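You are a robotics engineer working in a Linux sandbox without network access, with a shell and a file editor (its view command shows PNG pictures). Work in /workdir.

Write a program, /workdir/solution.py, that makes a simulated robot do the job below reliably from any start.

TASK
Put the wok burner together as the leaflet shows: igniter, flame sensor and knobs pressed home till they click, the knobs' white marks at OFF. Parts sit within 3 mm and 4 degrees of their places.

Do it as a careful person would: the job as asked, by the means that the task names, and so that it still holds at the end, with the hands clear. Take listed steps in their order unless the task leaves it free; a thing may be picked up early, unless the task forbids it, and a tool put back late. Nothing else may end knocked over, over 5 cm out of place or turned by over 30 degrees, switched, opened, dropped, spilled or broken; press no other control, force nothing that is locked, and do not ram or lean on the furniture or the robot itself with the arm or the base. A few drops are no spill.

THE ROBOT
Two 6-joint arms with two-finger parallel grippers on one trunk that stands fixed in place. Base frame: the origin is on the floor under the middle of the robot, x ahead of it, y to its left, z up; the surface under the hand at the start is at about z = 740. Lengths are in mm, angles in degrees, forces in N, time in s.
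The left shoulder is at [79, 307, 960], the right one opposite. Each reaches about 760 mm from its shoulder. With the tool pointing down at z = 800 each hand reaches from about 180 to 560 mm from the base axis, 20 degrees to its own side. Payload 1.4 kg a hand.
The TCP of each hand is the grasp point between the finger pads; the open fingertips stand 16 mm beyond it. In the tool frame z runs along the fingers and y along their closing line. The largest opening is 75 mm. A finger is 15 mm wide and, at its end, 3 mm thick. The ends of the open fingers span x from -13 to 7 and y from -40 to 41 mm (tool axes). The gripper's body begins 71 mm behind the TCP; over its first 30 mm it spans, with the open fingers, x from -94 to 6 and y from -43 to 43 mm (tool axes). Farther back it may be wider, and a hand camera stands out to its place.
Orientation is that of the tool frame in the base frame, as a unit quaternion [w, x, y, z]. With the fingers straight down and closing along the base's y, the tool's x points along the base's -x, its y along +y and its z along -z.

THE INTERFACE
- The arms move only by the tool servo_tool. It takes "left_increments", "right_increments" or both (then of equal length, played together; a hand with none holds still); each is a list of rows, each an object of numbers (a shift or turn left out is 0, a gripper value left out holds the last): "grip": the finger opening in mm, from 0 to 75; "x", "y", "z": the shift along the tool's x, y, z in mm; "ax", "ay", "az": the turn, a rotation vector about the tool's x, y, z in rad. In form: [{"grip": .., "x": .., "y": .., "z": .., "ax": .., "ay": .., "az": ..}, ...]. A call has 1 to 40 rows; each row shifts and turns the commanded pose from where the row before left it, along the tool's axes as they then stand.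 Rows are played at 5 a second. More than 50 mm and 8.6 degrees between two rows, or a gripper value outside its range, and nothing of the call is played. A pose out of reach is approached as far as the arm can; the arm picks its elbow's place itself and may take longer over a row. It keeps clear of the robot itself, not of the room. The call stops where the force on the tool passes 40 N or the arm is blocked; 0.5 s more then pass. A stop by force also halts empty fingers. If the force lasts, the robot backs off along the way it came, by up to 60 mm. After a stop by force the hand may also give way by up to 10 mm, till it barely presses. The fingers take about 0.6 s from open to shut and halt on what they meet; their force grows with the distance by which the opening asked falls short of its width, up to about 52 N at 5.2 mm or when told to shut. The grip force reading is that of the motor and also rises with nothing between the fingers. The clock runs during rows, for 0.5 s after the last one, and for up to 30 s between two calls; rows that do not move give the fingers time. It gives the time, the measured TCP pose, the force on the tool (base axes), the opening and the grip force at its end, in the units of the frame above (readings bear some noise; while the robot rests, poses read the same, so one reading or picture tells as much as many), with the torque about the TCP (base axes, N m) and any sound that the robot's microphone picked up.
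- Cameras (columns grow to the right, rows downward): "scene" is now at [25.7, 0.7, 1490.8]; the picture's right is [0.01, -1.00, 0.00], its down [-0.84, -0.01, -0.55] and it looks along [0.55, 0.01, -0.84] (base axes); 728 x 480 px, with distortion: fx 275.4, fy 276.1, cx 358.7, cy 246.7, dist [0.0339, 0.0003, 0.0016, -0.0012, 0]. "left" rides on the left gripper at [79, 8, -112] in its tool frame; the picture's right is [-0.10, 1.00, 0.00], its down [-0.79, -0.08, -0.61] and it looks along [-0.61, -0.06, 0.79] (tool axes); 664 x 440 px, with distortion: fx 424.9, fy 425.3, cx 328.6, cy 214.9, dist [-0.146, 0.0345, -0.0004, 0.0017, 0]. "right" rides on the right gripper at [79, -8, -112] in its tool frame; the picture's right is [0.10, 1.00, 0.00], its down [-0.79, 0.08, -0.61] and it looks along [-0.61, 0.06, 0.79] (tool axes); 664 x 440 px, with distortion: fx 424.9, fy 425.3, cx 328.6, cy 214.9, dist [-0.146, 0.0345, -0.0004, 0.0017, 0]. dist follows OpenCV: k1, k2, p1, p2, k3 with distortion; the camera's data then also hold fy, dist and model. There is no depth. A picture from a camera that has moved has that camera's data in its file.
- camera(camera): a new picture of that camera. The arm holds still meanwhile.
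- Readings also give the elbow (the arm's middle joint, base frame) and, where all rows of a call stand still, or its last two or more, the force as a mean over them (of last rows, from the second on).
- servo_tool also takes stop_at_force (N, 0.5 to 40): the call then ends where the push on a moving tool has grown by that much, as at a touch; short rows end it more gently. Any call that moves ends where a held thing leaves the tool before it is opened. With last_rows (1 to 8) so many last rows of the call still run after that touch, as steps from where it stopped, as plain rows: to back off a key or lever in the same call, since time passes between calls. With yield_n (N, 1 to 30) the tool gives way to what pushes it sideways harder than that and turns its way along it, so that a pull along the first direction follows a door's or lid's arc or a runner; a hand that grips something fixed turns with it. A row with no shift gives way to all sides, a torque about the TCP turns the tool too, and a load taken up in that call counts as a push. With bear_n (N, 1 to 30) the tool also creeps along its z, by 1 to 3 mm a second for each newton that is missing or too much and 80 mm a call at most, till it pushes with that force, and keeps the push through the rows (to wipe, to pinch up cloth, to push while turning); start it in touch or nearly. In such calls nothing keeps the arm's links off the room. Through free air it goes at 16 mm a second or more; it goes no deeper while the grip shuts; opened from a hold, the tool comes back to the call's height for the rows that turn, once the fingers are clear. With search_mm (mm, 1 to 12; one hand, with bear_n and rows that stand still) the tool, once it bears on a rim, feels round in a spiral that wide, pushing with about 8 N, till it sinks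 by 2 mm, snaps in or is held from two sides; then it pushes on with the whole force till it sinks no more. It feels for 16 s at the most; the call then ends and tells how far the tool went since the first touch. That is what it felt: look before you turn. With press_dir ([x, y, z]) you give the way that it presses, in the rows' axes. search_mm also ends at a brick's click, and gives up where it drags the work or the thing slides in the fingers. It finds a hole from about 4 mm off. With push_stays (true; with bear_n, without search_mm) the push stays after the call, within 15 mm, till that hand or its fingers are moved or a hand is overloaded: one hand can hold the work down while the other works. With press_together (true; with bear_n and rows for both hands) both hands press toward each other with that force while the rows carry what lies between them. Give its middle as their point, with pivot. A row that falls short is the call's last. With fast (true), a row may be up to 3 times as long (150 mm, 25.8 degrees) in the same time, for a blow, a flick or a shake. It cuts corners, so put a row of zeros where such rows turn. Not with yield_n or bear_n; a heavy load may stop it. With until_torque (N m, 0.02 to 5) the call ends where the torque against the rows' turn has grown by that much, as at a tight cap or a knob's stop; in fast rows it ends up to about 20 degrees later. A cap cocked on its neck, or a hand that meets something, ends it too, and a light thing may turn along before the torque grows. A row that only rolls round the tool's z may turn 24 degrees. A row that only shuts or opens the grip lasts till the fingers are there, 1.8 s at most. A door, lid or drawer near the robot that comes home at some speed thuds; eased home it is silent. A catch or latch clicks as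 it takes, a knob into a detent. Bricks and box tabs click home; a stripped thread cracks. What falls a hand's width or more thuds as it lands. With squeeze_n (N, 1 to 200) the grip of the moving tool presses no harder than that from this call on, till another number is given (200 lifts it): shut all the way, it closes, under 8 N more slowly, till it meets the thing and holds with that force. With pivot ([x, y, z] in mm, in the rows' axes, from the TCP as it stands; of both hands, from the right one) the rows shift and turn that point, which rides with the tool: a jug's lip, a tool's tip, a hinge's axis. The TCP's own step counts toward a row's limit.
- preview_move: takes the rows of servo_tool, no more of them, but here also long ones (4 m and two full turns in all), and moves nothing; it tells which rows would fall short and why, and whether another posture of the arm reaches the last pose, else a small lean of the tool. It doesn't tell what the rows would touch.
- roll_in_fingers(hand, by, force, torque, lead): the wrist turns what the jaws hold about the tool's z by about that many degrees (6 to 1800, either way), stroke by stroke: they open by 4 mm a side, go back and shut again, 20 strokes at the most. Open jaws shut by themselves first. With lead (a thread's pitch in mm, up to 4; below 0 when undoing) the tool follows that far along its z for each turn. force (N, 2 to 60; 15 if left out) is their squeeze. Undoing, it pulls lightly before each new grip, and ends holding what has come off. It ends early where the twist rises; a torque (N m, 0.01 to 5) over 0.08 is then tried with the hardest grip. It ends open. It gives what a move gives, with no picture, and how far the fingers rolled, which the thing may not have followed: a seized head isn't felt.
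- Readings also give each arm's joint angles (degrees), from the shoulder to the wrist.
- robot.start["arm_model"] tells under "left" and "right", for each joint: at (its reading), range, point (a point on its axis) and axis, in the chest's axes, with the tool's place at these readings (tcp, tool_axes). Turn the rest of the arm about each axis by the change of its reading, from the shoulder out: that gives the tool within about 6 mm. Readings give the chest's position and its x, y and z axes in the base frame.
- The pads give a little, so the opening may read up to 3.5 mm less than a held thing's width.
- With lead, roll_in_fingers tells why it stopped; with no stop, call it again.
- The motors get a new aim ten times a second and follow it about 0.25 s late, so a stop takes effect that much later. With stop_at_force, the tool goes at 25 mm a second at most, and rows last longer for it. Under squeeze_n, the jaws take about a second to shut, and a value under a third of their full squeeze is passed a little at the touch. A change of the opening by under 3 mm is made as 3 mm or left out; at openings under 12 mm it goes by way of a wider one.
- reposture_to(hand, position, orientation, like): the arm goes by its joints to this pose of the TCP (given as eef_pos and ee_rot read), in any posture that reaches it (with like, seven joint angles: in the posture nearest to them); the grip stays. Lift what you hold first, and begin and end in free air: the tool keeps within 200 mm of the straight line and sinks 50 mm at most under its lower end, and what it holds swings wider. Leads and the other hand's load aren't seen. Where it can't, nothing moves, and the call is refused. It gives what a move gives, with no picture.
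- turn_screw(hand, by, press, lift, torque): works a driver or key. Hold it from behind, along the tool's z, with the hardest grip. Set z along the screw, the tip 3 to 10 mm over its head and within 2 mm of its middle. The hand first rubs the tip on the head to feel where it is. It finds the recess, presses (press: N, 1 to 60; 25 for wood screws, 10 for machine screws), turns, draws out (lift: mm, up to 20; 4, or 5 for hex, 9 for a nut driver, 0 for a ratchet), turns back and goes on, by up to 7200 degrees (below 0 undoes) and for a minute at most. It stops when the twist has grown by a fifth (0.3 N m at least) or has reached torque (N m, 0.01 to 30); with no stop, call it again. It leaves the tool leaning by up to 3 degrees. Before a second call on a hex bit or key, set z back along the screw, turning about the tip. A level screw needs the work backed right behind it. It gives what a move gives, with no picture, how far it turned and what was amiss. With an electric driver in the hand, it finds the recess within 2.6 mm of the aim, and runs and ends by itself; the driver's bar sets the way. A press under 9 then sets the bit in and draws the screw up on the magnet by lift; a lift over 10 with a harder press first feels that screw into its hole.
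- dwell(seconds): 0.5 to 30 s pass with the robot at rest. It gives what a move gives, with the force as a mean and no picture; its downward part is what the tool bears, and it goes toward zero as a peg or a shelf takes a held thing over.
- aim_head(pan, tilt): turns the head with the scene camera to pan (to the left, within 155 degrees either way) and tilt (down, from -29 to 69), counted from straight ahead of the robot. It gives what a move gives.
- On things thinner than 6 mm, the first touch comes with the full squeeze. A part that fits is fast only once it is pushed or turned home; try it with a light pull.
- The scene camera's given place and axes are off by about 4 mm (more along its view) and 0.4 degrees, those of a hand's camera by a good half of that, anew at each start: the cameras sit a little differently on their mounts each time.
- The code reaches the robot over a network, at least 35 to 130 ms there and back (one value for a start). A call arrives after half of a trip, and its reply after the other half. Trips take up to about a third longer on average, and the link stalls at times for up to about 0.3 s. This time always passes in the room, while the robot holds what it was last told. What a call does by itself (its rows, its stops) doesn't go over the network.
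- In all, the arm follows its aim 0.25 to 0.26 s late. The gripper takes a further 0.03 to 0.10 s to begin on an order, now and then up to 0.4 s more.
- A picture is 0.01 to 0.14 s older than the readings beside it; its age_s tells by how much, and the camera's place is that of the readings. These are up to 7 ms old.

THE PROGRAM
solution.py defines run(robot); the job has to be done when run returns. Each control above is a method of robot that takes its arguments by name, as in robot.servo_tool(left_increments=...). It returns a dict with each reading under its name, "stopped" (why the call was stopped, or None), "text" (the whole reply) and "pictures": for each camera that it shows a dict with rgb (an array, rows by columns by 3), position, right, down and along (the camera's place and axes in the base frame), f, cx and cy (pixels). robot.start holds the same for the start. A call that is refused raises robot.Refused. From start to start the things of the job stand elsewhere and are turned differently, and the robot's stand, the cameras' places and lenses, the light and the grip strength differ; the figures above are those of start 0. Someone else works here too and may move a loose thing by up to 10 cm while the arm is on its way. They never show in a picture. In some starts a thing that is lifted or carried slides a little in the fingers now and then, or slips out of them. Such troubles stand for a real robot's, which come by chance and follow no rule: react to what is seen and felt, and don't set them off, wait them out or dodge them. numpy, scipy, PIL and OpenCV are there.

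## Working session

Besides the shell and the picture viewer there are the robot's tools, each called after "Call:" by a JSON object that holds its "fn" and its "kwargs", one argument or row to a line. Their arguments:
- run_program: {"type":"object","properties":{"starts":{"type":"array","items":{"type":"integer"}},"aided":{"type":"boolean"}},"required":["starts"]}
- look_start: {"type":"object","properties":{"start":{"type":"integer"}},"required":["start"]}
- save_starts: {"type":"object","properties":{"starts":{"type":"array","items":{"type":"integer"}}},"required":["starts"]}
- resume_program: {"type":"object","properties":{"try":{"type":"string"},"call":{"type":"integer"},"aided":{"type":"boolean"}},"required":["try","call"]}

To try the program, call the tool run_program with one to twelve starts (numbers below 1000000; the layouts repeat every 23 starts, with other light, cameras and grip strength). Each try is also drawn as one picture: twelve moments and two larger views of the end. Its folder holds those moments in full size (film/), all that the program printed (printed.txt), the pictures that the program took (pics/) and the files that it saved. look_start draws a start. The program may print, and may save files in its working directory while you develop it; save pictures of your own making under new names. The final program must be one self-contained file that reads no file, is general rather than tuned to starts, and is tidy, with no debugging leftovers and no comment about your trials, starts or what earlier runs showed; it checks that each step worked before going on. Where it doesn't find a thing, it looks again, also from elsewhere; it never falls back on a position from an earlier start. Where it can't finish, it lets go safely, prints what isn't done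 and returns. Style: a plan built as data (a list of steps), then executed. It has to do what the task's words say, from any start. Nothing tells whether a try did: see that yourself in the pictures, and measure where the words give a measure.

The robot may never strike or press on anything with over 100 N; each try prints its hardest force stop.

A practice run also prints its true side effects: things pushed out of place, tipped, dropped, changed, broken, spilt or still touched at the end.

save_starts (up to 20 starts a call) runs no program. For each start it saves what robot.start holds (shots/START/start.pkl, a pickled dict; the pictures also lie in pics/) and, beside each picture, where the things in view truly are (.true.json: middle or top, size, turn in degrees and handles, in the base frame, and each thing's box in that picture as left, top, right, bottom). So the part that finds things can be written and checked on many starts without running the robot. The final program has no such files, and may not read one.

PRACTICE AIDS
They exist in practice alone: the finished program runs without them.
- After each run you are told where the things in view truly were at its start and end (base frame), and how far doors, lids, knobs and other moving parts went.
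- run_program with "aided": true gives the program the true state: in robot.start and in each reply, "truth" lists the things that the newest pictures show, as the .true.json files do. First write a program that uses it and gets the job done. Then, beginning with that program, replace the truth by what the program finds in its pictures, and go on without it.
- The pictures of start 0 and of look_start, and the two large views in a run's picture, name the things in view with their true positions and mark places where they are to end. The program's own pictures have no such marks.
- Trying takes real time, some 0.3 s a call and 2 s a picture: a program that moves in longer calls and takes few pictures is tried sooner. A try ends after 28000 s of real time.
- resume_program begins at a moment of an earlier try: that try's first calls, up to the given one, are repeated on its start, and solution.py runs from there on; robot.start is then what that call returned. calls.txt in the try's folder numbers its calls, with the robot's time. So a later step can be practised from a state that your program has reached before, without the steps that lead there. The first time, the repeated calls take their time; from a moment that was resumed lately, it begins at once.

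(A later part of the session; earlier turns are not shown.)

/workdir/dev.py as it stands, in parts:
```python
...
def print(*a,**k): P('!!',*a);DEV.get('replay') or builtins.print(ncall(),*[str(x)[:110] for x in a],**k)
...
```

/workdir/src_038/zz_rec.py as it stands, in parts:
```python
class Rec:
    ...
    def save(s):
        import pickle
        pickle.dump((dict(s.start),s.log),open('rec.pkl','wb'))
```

Call:
{"fn": "run_program", "kwargs": {
  "starts": [200,201,202,203,204,205,206,207,208,209],
  "aided": false
}}

```text
start 200: the program ran to its end; ended at 1160 s after 655 calls; force stops 0; side effects: none; picture: runs/040_start200/film.png
truly, at the start (base frame, mm): wok burner base middle [615.0, 52.0, 783.0], turned -82.0 degrees; burner body middle [582.0, 299.0, 762.0], turned -89.0 degrees; outer crown middle [422.0, 296.0, 752.0], turned -89.0 degrees; outer cap ring middle [500.0, 421.0, 750.0], turned -89.0 degrees; inner crown middle [610.0, 434.0, 758.0], turned -89.0 degrees; inner cap middle [385.0, 431.0, 751.0], turned -89.0 degrees; pan support middle [460.0, -198.0, 777.0], turned -90.0 degrees; pan support middle [460.0, -318.0, 777.0], turned -90.0 degrees; pan support middle [535.0, -198.0, 777.0], turned -90.0 degrees; pan support middle [535.0, -318.0, 777.0], turned -90.0 degrees; igniter pin middle [390.0, -195.0, 765.0], turned -90.0 degrees; flame sensor middle [390.0, -295.0, 765.0], turned -90.0 degrees; gas knob middle [605.0, -195.0, 759.0], turned -90.0 degrees; gas knob middle [694.0, -294.0, 755.0], turned 31.0 degrees; burner parts tray middle [496.0, 353.0, 745.0], turned -89.0 degrees; burner parts tray middle [495.0, -255.0, 750.0], turned -90.0 degrees
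truly, at the end (base frame, mm): wok burner base middle [616.0, 50.0, 783.0], turned -82.0 degrees; burner body middle [645.0, 54.0, 828.0], turned -110.0 degrees; outer crown middle [645.0, 54.0, 834.0], turned -122.0 degrees; outer cap ring middle [644.0, 54.0, 842.0], turned -143.0 degrees; inner crown middle [645.0, 54.0, 840.0], turned -95.0 degrees; inner cap middle [645.0, 54.0, 854.0], turned -139.0 degrees; pan support middle [711.0, 3.0, 843.0], turned -37.0 degrees; pan support middle [696.0, 119.0, 843.0], turned 51.0 degrees; pan support middle [595.0, -12.0, 843.0], turned -127.0 degrees; pan support middle [580.0, 104.0, 843.0], turned 142.0 degrees; igniter pin middle [636.0, 125.0, 831.0], turned -51.0 degrees; flame sensor middle [655.0, -18.0, 831.0], turned -51.0 degrees; gas knob middle [500.0, 90.0, 829.0], turned -83.0 degrees; gas knob middle [514.0, -19.0, 829.0], turned -82.0 degrees; burner parts tray middle [496.0, 353.0, 745.0], turned -89.0 degrees; burner parts tray middle [495.0, -255.0, 750.0], turned -90.0 degrees
The burner is put together.

start 201: the program ran to its end; ended at 1276 s after 705 calls; force stops 0; side effects: none; picture: runs/040_start201/film.png
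truly, at the start (base frame, mm): wok burner base middle [652.0, 118.0, 783.0], turned -91.0 degrees; burner body middle [580.0, 350.0, 762.0], turned -90.0 degrees; outer crown middle [420.0, 350.0, 752.0], turned -90.0 degrees; outer cap ring middle [500.0, 473.0, 750.0], turned -90.0 degrees; inner crown middle [610.0, 485.0, 758.0], turned -90.0 degrees; inner cap middle [385.0, 485.0, 751.0], turned -90.0 degrees; pan support middle [460.0, -147.0, 777.0], turned -90.0 degrees; pan support middle [460.0, -267.0, 777.0], turned -90.0 degrees; pan support middle [535.0, -147.0, 777.0], turned -90.0 degrees; pan support middle [535.0, -267.0, 777.0], turned -90.0 degrees; igniter pin middle [390.0, -145.0, 765.0], turned -90.0 degrees; flame sensor middle [390.0, -245.0, 765.0], turned -90.0 degrees; gas knob middle [724.0, -234.0, 755.0], turned -102.0 degrees; gas knob middle [627.0, -312.0, 759.0], turned 127.0 degrees; burner parts tray middle [495.0, 405.0, 745.0], turned -90.0 degrees; burner parts tray middle [495.0, -205.0, 750.0], turned -90.0 degrees
truly, at the end (base frame, mm): wok burner base middle [645.0, 120.0, 783.0], turned -91.0 degrees; burner body middle [674.0, 120.0, 828.0], turned -122.0 degrees; outer crown middle [674.0, 120.0, 834.0], turned -120.0 degrees; outer cap ring middle [674.0, 119.0, 842.0], turned -155.0 degrees; inner crown middle [674.0, 120.0, 840.0], turned -167.0 degrees; inner cap middle [673.0, 120.0, 854.0], turned -152.0 degrees; pan support middle [734.0, 177.0, 843.0], turned 43.0 degrees; pan support middle [615.0, 62.0, 843.0], turned -136.0 degrees; pan support middle [617.0, 179.0, 843.0], turned 134.0 degrees; pan support middle [731.0, 60.0, 843.0], turned -46.0 degrees; igniter pin middle [676.0, 191.0,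 831.0], turned -62.0 degrees; flame sensor middle [673.0, 47.0, 831.0], turned -53.0 degrees; gas knob middle [534.0, 67.0, 829.0], turned -92.0 degrees; gas knob middle [536.0, 177.0, 829.0], turned -91.0 degrees; burner parts tray middle [495.0, -205.0, 750.0], turned -90.0 degrees; burner parts tray middle [495.0, 405.0, 745.0], turned -90.0 degrees
The burner is put together.

start 202: the program ran to its end; ended at 1391 s after 788 calls; force stops 0; side effects: none; picture: runs/040_start202/film.png
truly, at the start (base frame, mm): wok burner base middle [597.0, 97.0, 783.0], turned -92.0 degrees; burner body middle [597.0, 352.0, 762.0], turned -86.0 degrees; outer crown middle [437.0, 341.0, 752.0], turned -86.0 degrees; outer cap ring middle [509.0, 469.0, 750.0], turned -86.0 degrees; inner crown middle [618.0, 488.0, 758.0], turned -86.0 degrees; inner cap middle [393.0, 473.0, 751.0], turned -86.0 degrees; pan support middle [454.0, -143.0, 777.0], turned -88.0 degrees; pan support middle [458.0, -263.0, 777.0], turned -88.0 degrees; pan support middle [529.0, -141.0, 777.0], turned -88.0 degrees; pan support middle [533.0, -261.0, 777.0], turned -88.0 degrees; igniter pin middle [384.0, -143.0, 765.0], turned -88.0 degrees; flame sensor middle [387.0, -243.0, 765.0], turned -88.0 degrees; gas knob middle [729.0, -122.0, 755.0], turned 44.0 degrees; gas knob middle [610.0, -275.0, 759.0], turned 67.0 degrees; burner parts tray middle [508.0, 401.0, 745.0], turned -86.0 degrees; burner parts tray middle [491.0, -199.0, 750.0], turned -88.0 degrees
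truly, at the end (base frame, mm): wok burner base middle [594.0, 97.0, 783.0], turned -92.0 degrees; burner body middle [623.0, 96.0, 828.0], turned -117.0 degrees; outer crown middle [622.0, 97.0, 834.0], turned -115.0 degrees; outer cap ring middle [622.0, 97.0, 842.0], turned -150.0 degrees; inner crown middle [622.0, 96.0, 840.0], turned 168.0 degrees; inner cap middle [622.0, 96.0, 854.0], turned -119.0 degrees; pan support middle [684.0, 152.0, 843.0], turned 42.0 degrees; pan support middle [680.0, 35.0, 843.0], turned -46.0 degrees; pan support middle [567.0, 156.0, 843.0], turned 133.0 degrees; pan support middle [564.0, 39.0, 843.0], turned -137.0 degrees; igniter pin middle [626.0, 168.0, 831.0], turned -74.0 degrees; flame sensor middle [622.0, 24.0, 831.0], turned -59.0 degrees; gas knob middle [482.0, 45.0, 829.0], turned -91.0 degrees; gas knob middle [486.0, 155.0, 829.0], turned -92.0 degrees; burner parts tray middle [490.0, -199.0, 750.0], turned -88.0 degrees; burner parts tray middle [508.0, 401.0, 745.0], turned -86.0 degrees
Trying to fit the inner cap: it does not seem to be where it was.
The burner is put together.

start 203: the program ran to its end; ended at 1394 s after 800 calls; force stops 0; side effects: none; picture: runs/040_start203/film.png
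truly, at the start (base frame, mm): wok burner base middle [637.0, 97.0, 783.0], turned -82.0 degrees; burner body middle [575.0, 350.0, 762.0], turned -91.0 degrees; outer crown middle [415.0, 353.0, 752.0], turned -91.0 degrees; outer cap ring middle [497.0, 475.0, 750.0], turned -91.0 degrees; inner crown middle [607.0, 485.0, 758.0], turned -91.0 degrees; inner cap middle [383.0, 488.0, 751.0], turned -91.0 degrees; pan support middle [460.0, -148.0, 777.0], turned -90.0 degrees; pan support middle [460.0, -268.0, 777.0], turned -90.0 degrees; pan support middle [535.0, -148.0, 777.0], turned -90.0 degrees; pan support middle [535.0, -268.0, 777.0], turned -90.0 degrees; igniter pin middle [390.0, -145.0, 765.0], turned -90.0 degrees; flame sensor middle [390.0, -245.0, 765.0], turned -90.0 degrees; gas knob middle [697.0, -158.0, 755.0], turned -21.0 degrees; gas knob middle [619.0, -193.0, 759.0], turned 106.0 degrees; burner parts tray middle [491.0, 407.0, 745.0], turned -91.0 degrees; burner parts tray middle [495.0, -205.0, 750.0], turned -90.0 degrees
truly, at the end (base frame, mm): wok burner base middle [631.0, 100.0, 783.0], turned -81.0 degrees; burner body middle [661.0, 104.0, 828.0], turned -113.0 degrees; outer crown middle [661.0, 105.0, 834.0], turned -111.0 degrees; outer cap ring middle [660.0, 104.0, 842.0], turned -110.0 degrees; inner crown middle [660.0, 104.0, 840.0], turned -173.0 degrees; inner cap middle [660.0, 103.0, 854.0], turned -144.0 degrees; pan support middle [727.0, 56.0, 843.0], turned -36.0 degrees; pan support middle [594.0, 154.0, 843.0], turned 144.0 degrees; pan support middle [612.0, 38.0, 843.0], turned -126.0 degrees; pan support middle [709.0, 172.0, 843.0], turned 53.0 degrees; igniter pin middle [650.0, 176.0, 831.0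], turned -53.0 degrees; flame sensor middle [672.0, 34.0, 831.0], turned -53.0 degrees; gas knob middle [531.0, 29.0, 829.0], turned -81.0 degrees; gas knob middle [514.0, 137.0, 829.0], turned -80.0 degrees; burner parts tray middle [495.0, -205.0, 750.0], turned -90.0 degrees; burner parts tray middle [491.0, 407.0, 745.0], turned -91.0 degrees
Trying to fit the pan support: it does not go in.
The burner is put together.

start 204: the program ran to its end; ended at 1387 s after 739 calls; force stops 0; side effects: none; picture: runs/040_start204/film.png
truly, at the start (base frame, mm): wok burner base middle [606.0, 150.0, 783.0], turned -93.0 degrees; burner body middle [572.0, 395.0, 762.0], turned -90.0 degrees; outer crown middle [412.0, 395.0, 752.0], turned -90.0 degrees; outer cap ring middle [493.0, 518.0, 750.0], turned -90.0 degrees; inner crown middle [603.0, 530.0, 758.0], turned -90.0 degrees; inner cap middle [378.0, 530.0, 751.0], turned -90.0 degrees; pan support middle [460.0, -98.0, 777.0], turned -90.0 degrees; pan support middle [460.0, -218.0, 777.0], turned -90.0 degrees; pan support middle [535.0, -98.0, 777.0], turned -90.0 degrees; pan support middle [535.0, -218.0, 777.0], turned -90.0 degrees; igniter pin middle [390.0, -95.0, 765.0], turned -90.0 degrees; flame sensor middle [390.0, -195.0, 765.0], turned -90.0 degrees; gas knob middle [627.0, -132.0, 759.0], turned -12.0 degrees; gas knob middle [754.0, -211.0, 755.0], turned 7.0 degrees; burner parts tray middle [487.0, 450.0, 745.0], turned -90.0 degrees; burner parts tray middle [495.0, -155.0, 750.0], turned -90.0 degrees
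truly, at the end (base frame, mm): wok burner base middle [604.0, 150.0, 783.0], turned -92.0 degrees; burner body middle [633.0, 149.0, 828.0], turned -122.0 degrees; outer crown middle [632.0, 148.0, 834.0], turned -120.0 degrees; outer cap ring middle [631.0, 148.0, 842.0], turned -165.0 degrees; inner crown middle [632.0, 149.0, 840.0], turned -77.0 degrees; inner cap middle [631.0, 149.0, 854.0], turned 180.0 degrees; pan support middle [694.0, 205.0, 843.0], turned 42.0 degrees; pan support middle [689.0, 88.0, 843.0], turned -46.0 degrees; pan support middle [573.0, 93.0, 843.0], turned -137.0 degrees; pan support middle [577.0, 209.0, 843.0], turned 132.0 degrees; igniter pin middle [637.0, 221.0, 831.0], turned -47.0 degrees; flame sensor middle [631.0, 77.0, 831.0], turned -61.0 degrees; gas knob middle [496.0, 209.0, 829.0], turned -91.0 degrees; gas knob middle [492.0, 99.0, 829.0], turned -92.0 degrees; burner parts tray middle [487.0, 450.0, 745.0], turned -90.0 degrees; burner parts tray middle [494.0, -155.0, 750.0], turned -90.0 degrees
Trying to fit the inner cap: it does not seem to be where it was.
The burner is put together.

start 205: the program ran to its end; ended at 1276 s after 738 calls; force stops 0; side effects: none; picture: runs/040_start205/film.png
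truly, at the start (base frame, mm): wok burner base middle [649.0, 108.0, 783.0], turned -86.0 degrees; burner body middle [580.0, 358.0, 762.0], turned -89.0 degrees; outer crown middle [420.0, 356.0, 752.0], turned -89.0 degrees; outer cap ring middle [498.0, 480.0, 750.0], turned -89.0 degrees; inner crown middle [608.0, 493.0, 758.0], turned -89.0 degrees; inner cap middle [383.0, 490.0, 751.0], turned -89.0 degrees; pan support middle [452.0, -149.0, 777.0], turned -92.0 degrees; pan support middle [448.0, -269.0, 777.0], turned -92.0 degrees; pan support middle [527.0, -152.0, 777.0], turned -92.0 degrees; pan support middle [522.0, -272.0, 777.0], turned -92.0 degrees; igniter pin middle [382.0, -144.0, 765.0], turned -92.0 degrees; flame sensor middle [378.0, -244.0, 765.0], turned -92.0 degrees; gas knob middle [694.0, -167.0, 755.0], turned -69.0 degrees; gas knob middle [614.0, -249.0, 759.0], turned -124.0 degrees; burner parts tray middle [485.0, -208.0, 750.0], turned -92.0 degrees; burner parts tray middle [494.0, 412.0, 745.0], turned -89.0 degrees
truly, at the end (base frame, mm): wok burner base middle [641.0, 108.0, 783.0], turned -85.0 degrees; burner body middle [671.0, 110.0, 828.0], turned -116.0 degrees; outer crown middle [671.0, 110.0, 834.0], turned -129.0 degrees; outer cap ring middle [670.0, 110.0, 842.0], turned -144.0 degrees; inner crown middle [671.0, 110.0, 840.0], turned -176.0 degrees; inner cap middle [670.0, 110.0, 854.0], turned -160.0 degrees; pan support middle [608.0, 164.0, 843.0], turned 139.0 degrees; pan support middle [734.0, 57.0, 843.0], turned -40.0 degrees; pan support middle [618.0, 48.0, 843.0], turned -130.0 degrees; pan support middle [724.0, 174.0, 843.0], turned 48.0 degrees; igniter pin middle [665.0, 182.0,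 831.0], turned -88.0 degrees; flame sensor middle [677.0, 39.0, 831.0], turned -60.0 degrees; gas knob middle [536.0, 44.0, 829.0], turned -84.0 degrees; gas knob middle [527.0, 154.0, 829.0], turned -85.0 degrees; burner parts tray middle [484.0, -208.0, 750.0], turned -92.0 degrees; burner parts tray middle [494.0, 412.0, 745.0], turned -89.0 degrees
Trying to fit the outer cap ring: it does not seem to be where it was.
Trying to fit the knob: a move was cut short.
The burner is put together.

start 206: the program ran to its end; ended at 1221 s after 688 calls; force stops 0; side effects: none; picture: runs/040_start206/film.png
truly, at the start (base frame, mm): wok burner base middle [658.0, 53.0, 783.0], turned 5.0 degrees; burner body middle [593.0, 302.0, 762.0], turned -90.0 degrees; outer crown middle [433.0, 301.0, 752.0], turned -90.0 degrees; outer cap ring middle [512.0, 425.0, 750.0], turned -90.0 degrees; inner crown middle [622.0, 438.0, 758.0], turned -90.0 degrees; inner cap middle [397.0, 436.0, 751.0], turned -90.0 degrees; pan support middle [460.0, -198.0, 777.0], turned -90.0 degrees; pan support middle [460.0, -318.0, 777.0], turned -90.0 degrees; pan support middle [535.0, -198.0, 777.0], turned -90.0 degrees; pan support middle [535.0, -318.0, 777.0], turned -90.0 degrees; igniter pin middle [390.0, -195.0, 765.0], turned -90.0 degrees; flame sensor middle [390.0, -295.0, 765.0], turned -90.0 degrees; gas knob middle [624.0, -154.0, 759.0], turned 19.0 degrees; gas knob middle [608.0, -241.0, 759.0], turned -40.0 degrees; burner parts tray middle [495.0, -255.0, 750.0], turned -90.0 degrees; burner parts tray middle [508.0, 357.0, 745.0], turned -90.0 degrees
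truly, at the end (base frame, mm): wok burner base middle [657.0, 50.0, 783.0], turned 3.0 degrees; burner body middle [654.0, 79.0, 828.0], turned -116.0 degrees; outer crown middle [654.0, 79.0, 834.0], turned -129.0 degrees; outer cap ring middle [654.0, 78.0, 842.0], turned -141.0 degrees; inner crown middle [654.0, 79.0, 840.0], turned -160.0 degrees; inner cap middle [653.0, 79.0, 854.0], turned -167.0 degrees; pan support middle [716.0, 25.0, 843.0], turned -42.0 degrees; pan support middle [710.0, 142.0, 843.0], turned 48.0 degrees; pan support middle [600.0, 18.0, 843.0], turned -132.0 degrees; pan support middle [593.0, 134.0, 843.0], turned 138.0 degrees; igniter pin middle [583.0, 75.0, 831.0], turned -71.0 degrees; gas knob middle [608.0, -63.0, 829.0], turned 3.0 degrees; gas knob middle [718.0, -57.0, 829.0], turned 4.0 degrees; burner parts tray middle [495.0, -255.0, 750.0], turned -90.0 degrees; burner parts tray middle [508.0, 357.0, 745.0], turned -90.0 degrees
Trying to fit the inner cap: a move was stopped in row 5 (left hand): the held thing left the tool; the commanded pose is now the measured one.
The burner is put together.

start 207: the program ran to its end; ended at 1361 s after 698 calls; force stops 0; side effects: none; picture: runs/040_start207/film.png
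truly, at the start (base frame, mm): wok burner base middle [607.0, -52.0, 783.0], turned -99.0 degrees; burner body middle [580.0, 212.0, 762.0], turned -89.0 degrees; outer crown middle [420.0, 209.0, 752.0], turned -89.0 degrees; outer cap ring middle [497.0, 333.0, 750.0], turned -89.0 degrees; inner crown middle [607.0, 347.0, 758.0], turned -89.0 degrees; inner cap middle [382.0, 343.0, 751.0], turned -89.0 degrees; pan support middle [449.0, -300.0, 777.0], turned -91.0 degrees; pan support middle [448.0, -419.0, 777.0], turned -91.0 degrees; pan support middle [523.0, -420.0, 777.0], turned -91.0 degrees; igniter pin middle [379.0, -296.0, 765.0], turned -91.0 degrees; flame sensor middle [378.0, -396.0, 765.0], turned -91.0 degrees; gas knob middle [787.0, -281.0, 755.0], turned 121.0 degrees; gas knob middle [599.0, -445.0, 759.0], turned 145.0 degrees; burner parts tray middle [494.0, 265.0, 745.0], turned -89.0 degrees; burner parts tray middle [483.0, -357.0, 750.0], turned -91.0 degrees
truly, at the end (base frame, mm): wok burner base middle [602.0, -52.0, 783.0], turned -99.0 degrees; burner body middle [631.0, -57.0, 828.0], turned -128.0 degrees; outer crown middle [631.0, -58.0, 834.0], turned -110.0 degrees; outer cap ring middle [630.0, -57.0, 842.0], turned 126.0 degrees; inner crown middle [630.0, -57.0, 840.0], turned -157.0 degrees; inner cap middle [629.0, -56.0, 854.0], turned -112.0 degrees; pan support middle [583.0, 10.0, 843.0], turned 126.0 degrees; pan support middle [680.0, -124.0, 843.0], turned -53.0 degrees; pan support middle [564.0, -105.0, 843.0], turned -144.0 degrees; pan support middle [698.0, -9.0, 843.0], turned 36.0 degrees; igniter pin middle [644.0, 14.0, 831.0], turned -23.0 degrees; flame sensor middle [620.0, -128.0,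 831.0], turned -69.0 degrees; gas knob middle [485.0, -88.0, 829.0], turned -100.0 degrees; gas knob middle [503.0, 20.0, 829.0], turned -99.0 degrees; burner parts tray middle [494.0, 265.0, 745.0], turned -89.0 degrees; burner parts tray middle [483.0, -357.0, 750.0], turned -91.0 degrees
Trying to fit the inner cap: it does not seem to be where it was.
Trying to fit the knob: the hand is held up.
Trying to fit the knob: the hand is held up.
Trying to fit the knob: it does not seem to be where it was.
The burner is put together.

start 208: the program ran to its end; ended at 1085 s after 621 calls; force stops 0; side effects: none; picture: runs/040_start208/film.png
truly, at the start (base frame, mm): wok burner base middle [605.0, -4.0, 783.0], turned -93.0 degrees; burner body middle [535.0, 261.0, 762.0], turned -90.0 degrees; outer crown middle [375.0, 260.0, 752.0], turned -90.0 degrees; outer cap ring middle [454.0, 383.0, 750.0], turned -90.0 degrees; inner crown middle [564.0, 396.0, 758.0], turned -90.0 degrees; inner cap middle [339.0, 395.0, 751.0], turned -90.0 degrees; pan support middle [410.0, -248.0, 777.0], turned -90.0 degrees; pan support middle [410.0, -368.0, 777.0], turned -90.0 degrees; pan support middle [485.0, -248.0, 777.0], turned -90.0 degrees; pan support middle [485.0, -368.0, 777.0], turned -90.0 degrees; igniter pin middle [340.0, -245.0, 765.0], turned -90.0 degrees; flame sensor middle [340.0, -345.0, 765.0], turned -90.0 degrees; gas knob middle [561.0, -288.0, 759.0], turned -119.0 degrees; gas knob middle [648.0, -298.0, 755.0], turned -134.0 degrees; burner parts tray middle [449.0, 315.0, 745.0], turned -90.0 degrees; burner parts tray middle [445.0, -305.0, 750.0], turned -90.0 degrees
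truly, at the end (base frame, mm): wok burner base middle [601.0, -4.0, 783.0], turned -93.0 degrees; burner body middle [630.0, -6.0, 828.0], turned -120.0 degrees; outer crown middle [629.0, -6.0, 834.0], turned -119.0 degrees; outer cap ring middle [629.0, -6.0, 842.0], turned -167.0 degrees; inner crown middle [629.0, -6.0, 840.0], turned -105.0 degrees; inner cap middle [628.0, -6.0, 854.0], turned -135.0 degrees; pan support middle [575.0, 56.0, 843.0], turned 133.0 degrees; pan support middle [686.0, -67.0, 843.0], turned -46.0 degrees; pan support middle [569.0, -61.0, 843.0], turned -138.0 degrees; pan support middle [691.0, 50.0, 843.0], turned 42.0 degrees; igniter pin middle [634.0, 67.0, 831.0], turned -77.0 degrees; flame sensor middle [627.0, -77.0, 831.0], turned -60.0 degrees; gas knob middle [493.0, 56.0, 829.0], turned -93.0 degrees; gas knob middle [488.0, -54.0, 829.0], turned -93.0 degrees; burner parts tray middle [449.0, 315.0, 745.0], turned -90.0 degrees; burner parts tray middle [445.0, -305.0, 750.0], turned -90.0 degrees
Trying to fit the knob: a move was cut short.
The burner is put together.

start 209: the program ran to its end; ended at 1143 s after 662 calls; force stops 0; side effects: none; picture: runs/040_start209/film.png
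truly, at the start (base frame, mm): wok burner base middle [612.0, -5.0, 783.0], turned -97.0 degrees; burner body middle [579.0, 262.0, 762.0], turned -89.0 degrees; outer crown middle [419.0, 261.0, 752.0], turned -89.0 degrees; outer cap ring middle [498.0, 385.0, 750.0], turned -89.0 degrees; inner crown middle [608.0, 398.0, 758.0], turned -89.0 degrees; inner cap middle [383.0, 396.0, 751.0], turned -89.0 degrees; pan support middle [460.0, -248.0, 777.0], turned -90.0 degrees; pan support middle [460.0, -368.0, 777.0], turned -90.0 degrees; pan support middle [535.0, -248.0, 777.0], turned -90.0 degrees; pan support middle [535.0, -368.0, 777.0], turned -90.0 degrees; igniter pin middle [390.0, -245.0, 765.0], turned -90.0 degrees; flame sensor middle [390.0, -345.0, 765.0], turned -90.0 degrees; gas knob middle [693.0, -283.0, 755.0], turned -151.0 degrees; gas knob middle [630.0, -385.0, 759.0], turned -167.0 degrees; burner parts tray middle [494.0, 317.0, 745.0], turned -89.0 degrees; burner parts tray middle [495.0, -305.0, 750.0], turned -90.0 degrees
truly, at the end (base frame, mm): wok burner base middle [608.0, -1.0, 783.0], turned -97.0 degrees; burner body middle [637.0, -5.0, 828.0], turned -112.0 degrees; outer crown middle [637.0, -5.0, 834.0], turned -129.0 degrees; outer cap ring middle [637.0, -6.0, 842.0], turned -109.0 degrees; inner crown middle [637.0, -5.0, 840.0], turned -172.0 degrees; inner cap middle [637.0, -4.0, 854.0], turned -173.0 degrees; pan support middle [587.0, 60.0, 843.0], turned 128.0 degrees; pan support middle [703.0, 45.0, 843.0], turned 37.0 degrees; pan support middle [572.0, -56.0, 843.0], turned -142.0 degrees; pan support middle [688.0, -71.0, 843.0], turned -51.0 degrees; igniter pin middle [647.0, 66.0, 831.0],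 turned -83.0 degrees; flame sensor middle [629.0, -77.0, 831.0], turned -68.0 degrees; gas knob middle [492.0, -42.0, 829.0], turned -97.0 degrees; gas knob middle [506.0, 67.0, 829.0], turned -98.0 degrees; burner parts tray middle [495.0, -305.0, 750.0], turned -90.0 degrees; burner parts tray middle [494.0, 317.0, 745.0], turned -89.0 degrees
Trying to fit the inner cap: it does not seem to be where it was.
The burner is put together.
```

```bash
cd /workdir && cp solution.py final_040.py && rm -rf src_040 && cp -r src src_040; cat tmp/t32.txt; ls runs/040_start206 runs/040_start206/film; ls runs/040_start206/pics | tail -6
```

```text
39 136 407 6
39 136 621 41
39 133 442 45
39 133 1655 18
39 135 335 37
39 137 422 1
39 139 424 8
39 139 621 15
37 127 436 3
37 127 528 7
37 131 310 1
37 131 442 41
37 132 460 8
37 132 614 1
35 117 415 26
35 122 376 1
35 124 340 1
33 111 638 1
32 108 448 1
runs/040_start206:
calls.txt
film
film.png
pics
printed.txt
solution.py

runs/040_start206/film:
00_0s.png
01_46s.png
02_106s.png
03_163s.png
04_205s.png
05_296s.png
06_370s.png
07_514s.png
08_649s.png
09_892s.png
10_1046s.png
11_1221s.png
723_right.json
723_right.png
730_left.json
730_left.png
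735_right.json
735_right.png
```

View /workdir/runs/040_start206/film.png

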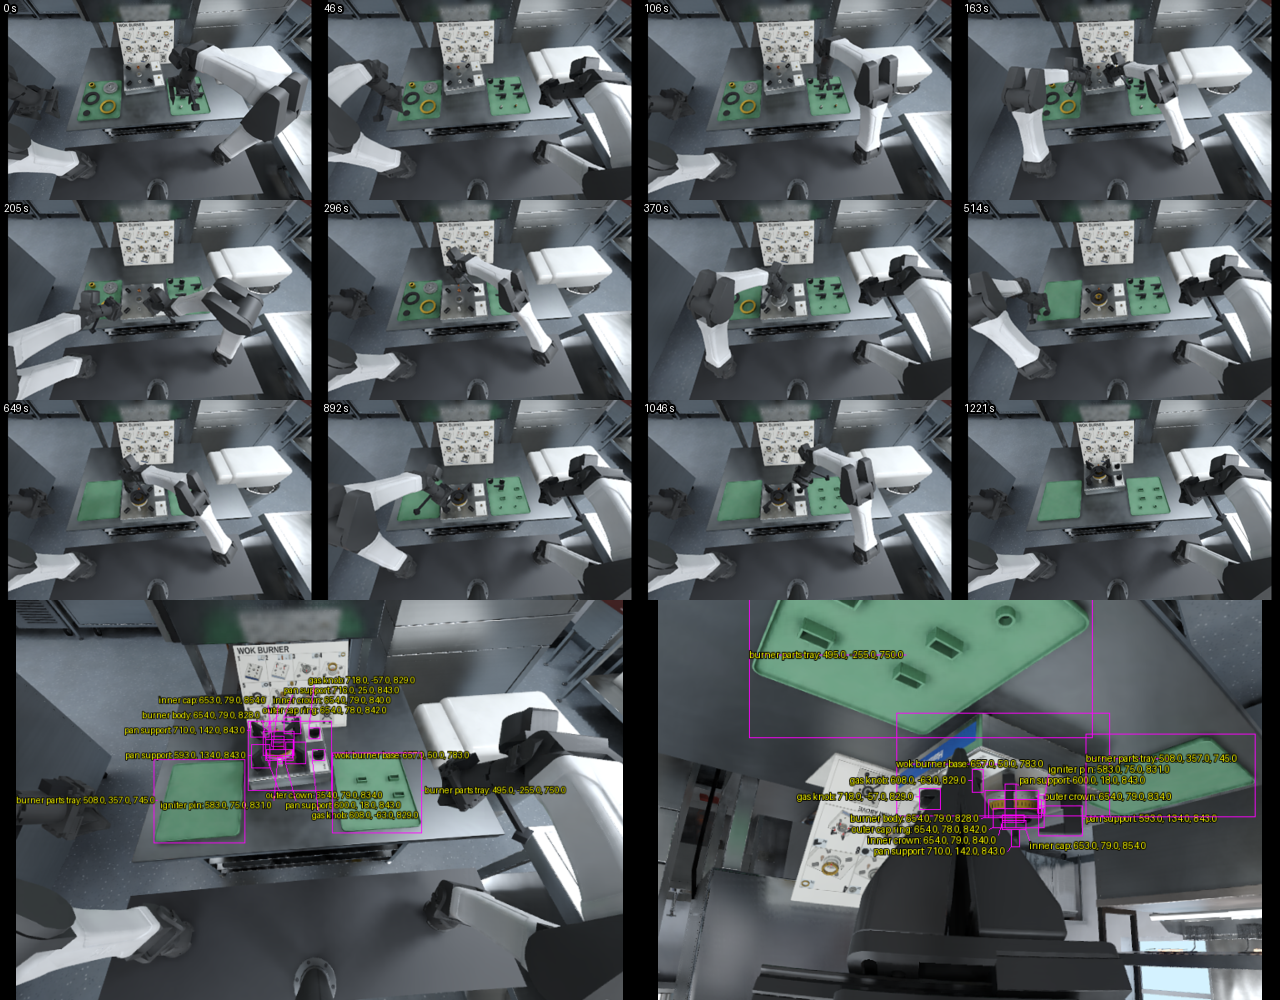

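```bash
cd /workdir && cmp solution.py final_040.py && echo same && wc -l solution.py && ls runs | tail -15 && ls runs/040_start206 && cat runs/040_start206/printed.txt && ls runs/040_start206/pics | grep png | tail -40
```

```text
same
1991 solution.py
039_start135
039_start136
039_start137
039_start138
039_start139
040_start200
040_start201
040_start202
040_start203
040_start204
040_start205
040_start206
040_start207
040_start208
040_start209
calls.txt
film
film.png
pics
printed.txt
solution.py
Trying to fit the inner cap: a move was stopped in row 5 (left hand): the held thing left the tool; the commanded pose is now the measured one.
The burner is put together.
517_left.png
520_right.png
521_left.png
523_left.png
539_left.png
544_right.png
549_right.png
551_right.png
561_right.png
564_left.png
565_right.png
568_right.png
582_right.png
587_left.png
590_right.png
595_right.png
607_right.png
610_right.png
614_right.png
623_right.png
631_right.png
635_right.png
639_right.png
643_right.png
646_right.png
648_right.png
653_right.png
658_right.png
661_right.png
665_right.png
676_right.png
685_right.png
690_left.png
692_left.png
700_right.png
703_right.png
722_left.png
723_right.png
730_left.png
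735_right.png
```

```bash
cd /workdir && python3 -c "
from PIL import Image
import os
d='runs/040_start206/pics/'
names=['690_left','700_right','703_right','722_left','723_right','730_left']
ims=[Image.open(d+n+'.png').convert('RGB').rotate(180) for n in names]
w,h=ims[0].size
M=Image.new('RGB',(w*3,h*2))
for i,im in enumerate(ims): M.paste(im,((i%3)*w,(i//3)*h))
M.save('tmp/m206.png')
"; cat runs/040_start206/calls.txt | grep -n -i -E "click" | head -20
```

```text
(no output)
```

View /workdir/tmp/m206.png

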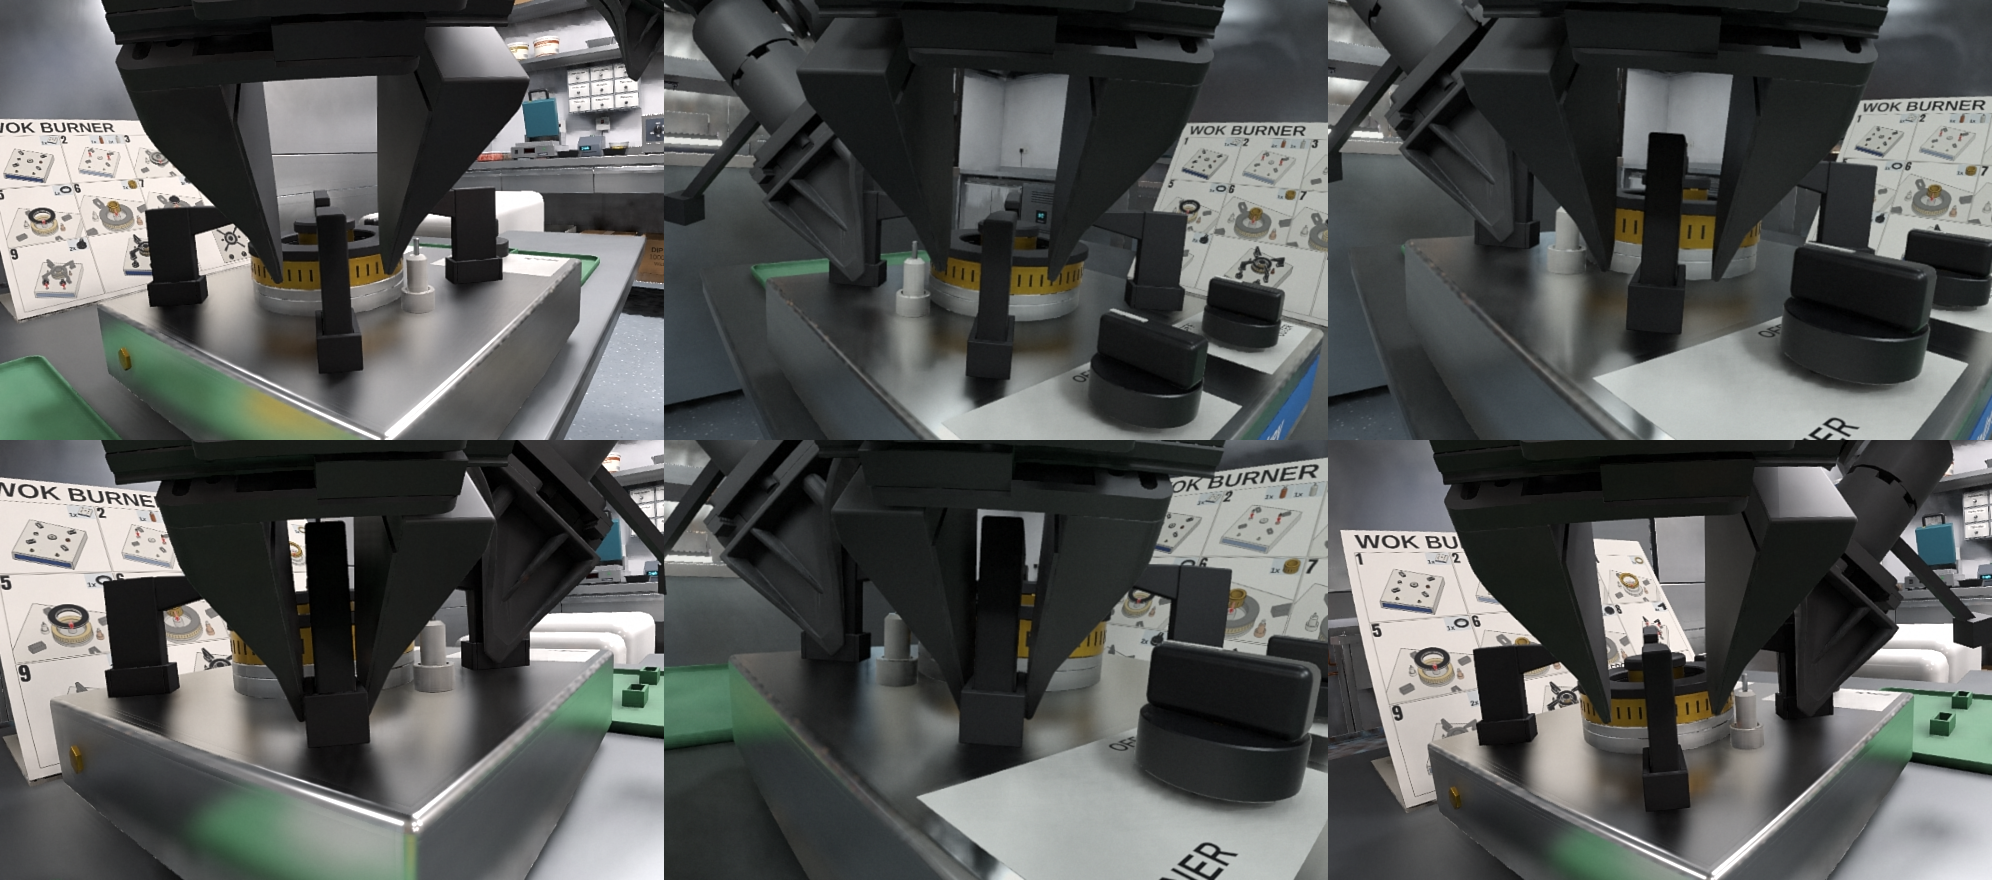

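```bash
cd /workdir && python3 -c "
from PIL import Image, ImageDraw
import os
d='runs/040_start206/pics/'
names=sorted(n for n in os.listdir(d) if n.endswith('.png'))
print(len(names)); print(' '.join(n[:-4] for n in names))
"; head -5 runs/040_start206/calls.txt; ls runs/040_start206/film
```

```text
154
000_left 000_right 000_scene 006_left 010_right 013_right 016_right 020_left 023_left 026_left 029_left 033_right 036_right 039_right 042_right 047_left 049_left 062_right 064_right 091_left 092_right 100_left 105_right 111_right 113_right 118_right 121_right 124_right 131_right 136_right 144_right 148_right 152_right 158_right 162_right 165_right 173_right 178_right 187_right 192_left 195_left 198_left 201_left 204_left 209_left 214_left 217_left 219_left 228_left 231_left 234_left 238_left 244_left 247_left 249_left 262_left 265_left 267_left 271_left 277_left 280_left 282_left 289_left 293_left 296_left 299_left 304_left 307_left 310_left 315_left 321_left 323_left 325_left 329_left 331_left 336_left 339_left 341_left 351_left 356_left 363_right 365_right 374_right 378_left 379_right 384_right 394_right 399_left 403_right 405_right 409_right 412_left 413_right 415_right 420_right 425_left 431_left 433_left 444_left 447_right 448_left 451_left 460_left 465_right 470_right 472_right 483_right 487_left 488_right 490_right 493_right 498_left 504_left 506_left 517_left 520_right 521_left 523_left 539_left 544_right 549_right 551_right 561_right 564_left 565_right 568_right 582_right 587_left 590_right 595_right 607_right 610_right 614_right 623_right 631_right 635_right 639_right 643_right 646_right 648_right 653_right 658_right 661_right 665_right 676_right 685_right 690_left 692_left 700_right 703_right 722_left 723_right 730_left 735_right
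1 4.7 s servo_tool
2 5.9 s servo_tool
3 7.5 s servo_tool
4 10.2 s servo_tool
5 10.3 s camera
00_0s.png
01_46s.png
02_106s.png
03_163s.png
04_205s.png
05_296s.png
06_370s.png
07_514s.png
08_649s.png
09_892s.png
10_1046s.png
11_1221s.png
```

```bash
cd /workdir && python3 -c "
from PIL import Image, ImageDraw
d='runs/040_start206/pics/'
names=['158_right','162_right','165_right','173_right','178_right','187_right','192_left','195_left','198_left','201_left','204_left','209_left']
ims=[Image.open(d+n+'.png').convert('RGB').rotate(180) for n in names]
w,h=ims[0].size
M=Image.new('RGB',(w*3,h*4))
for i,im in enumerate(ims):
    ImageDraw.Draw(im).text((5,5),names[i],fill=(255,255,0))
    M.paste(im,((i%3)*w,(i//3)*h))
M.save('tmp/m206.png')
"
```

```text
(no output)
```

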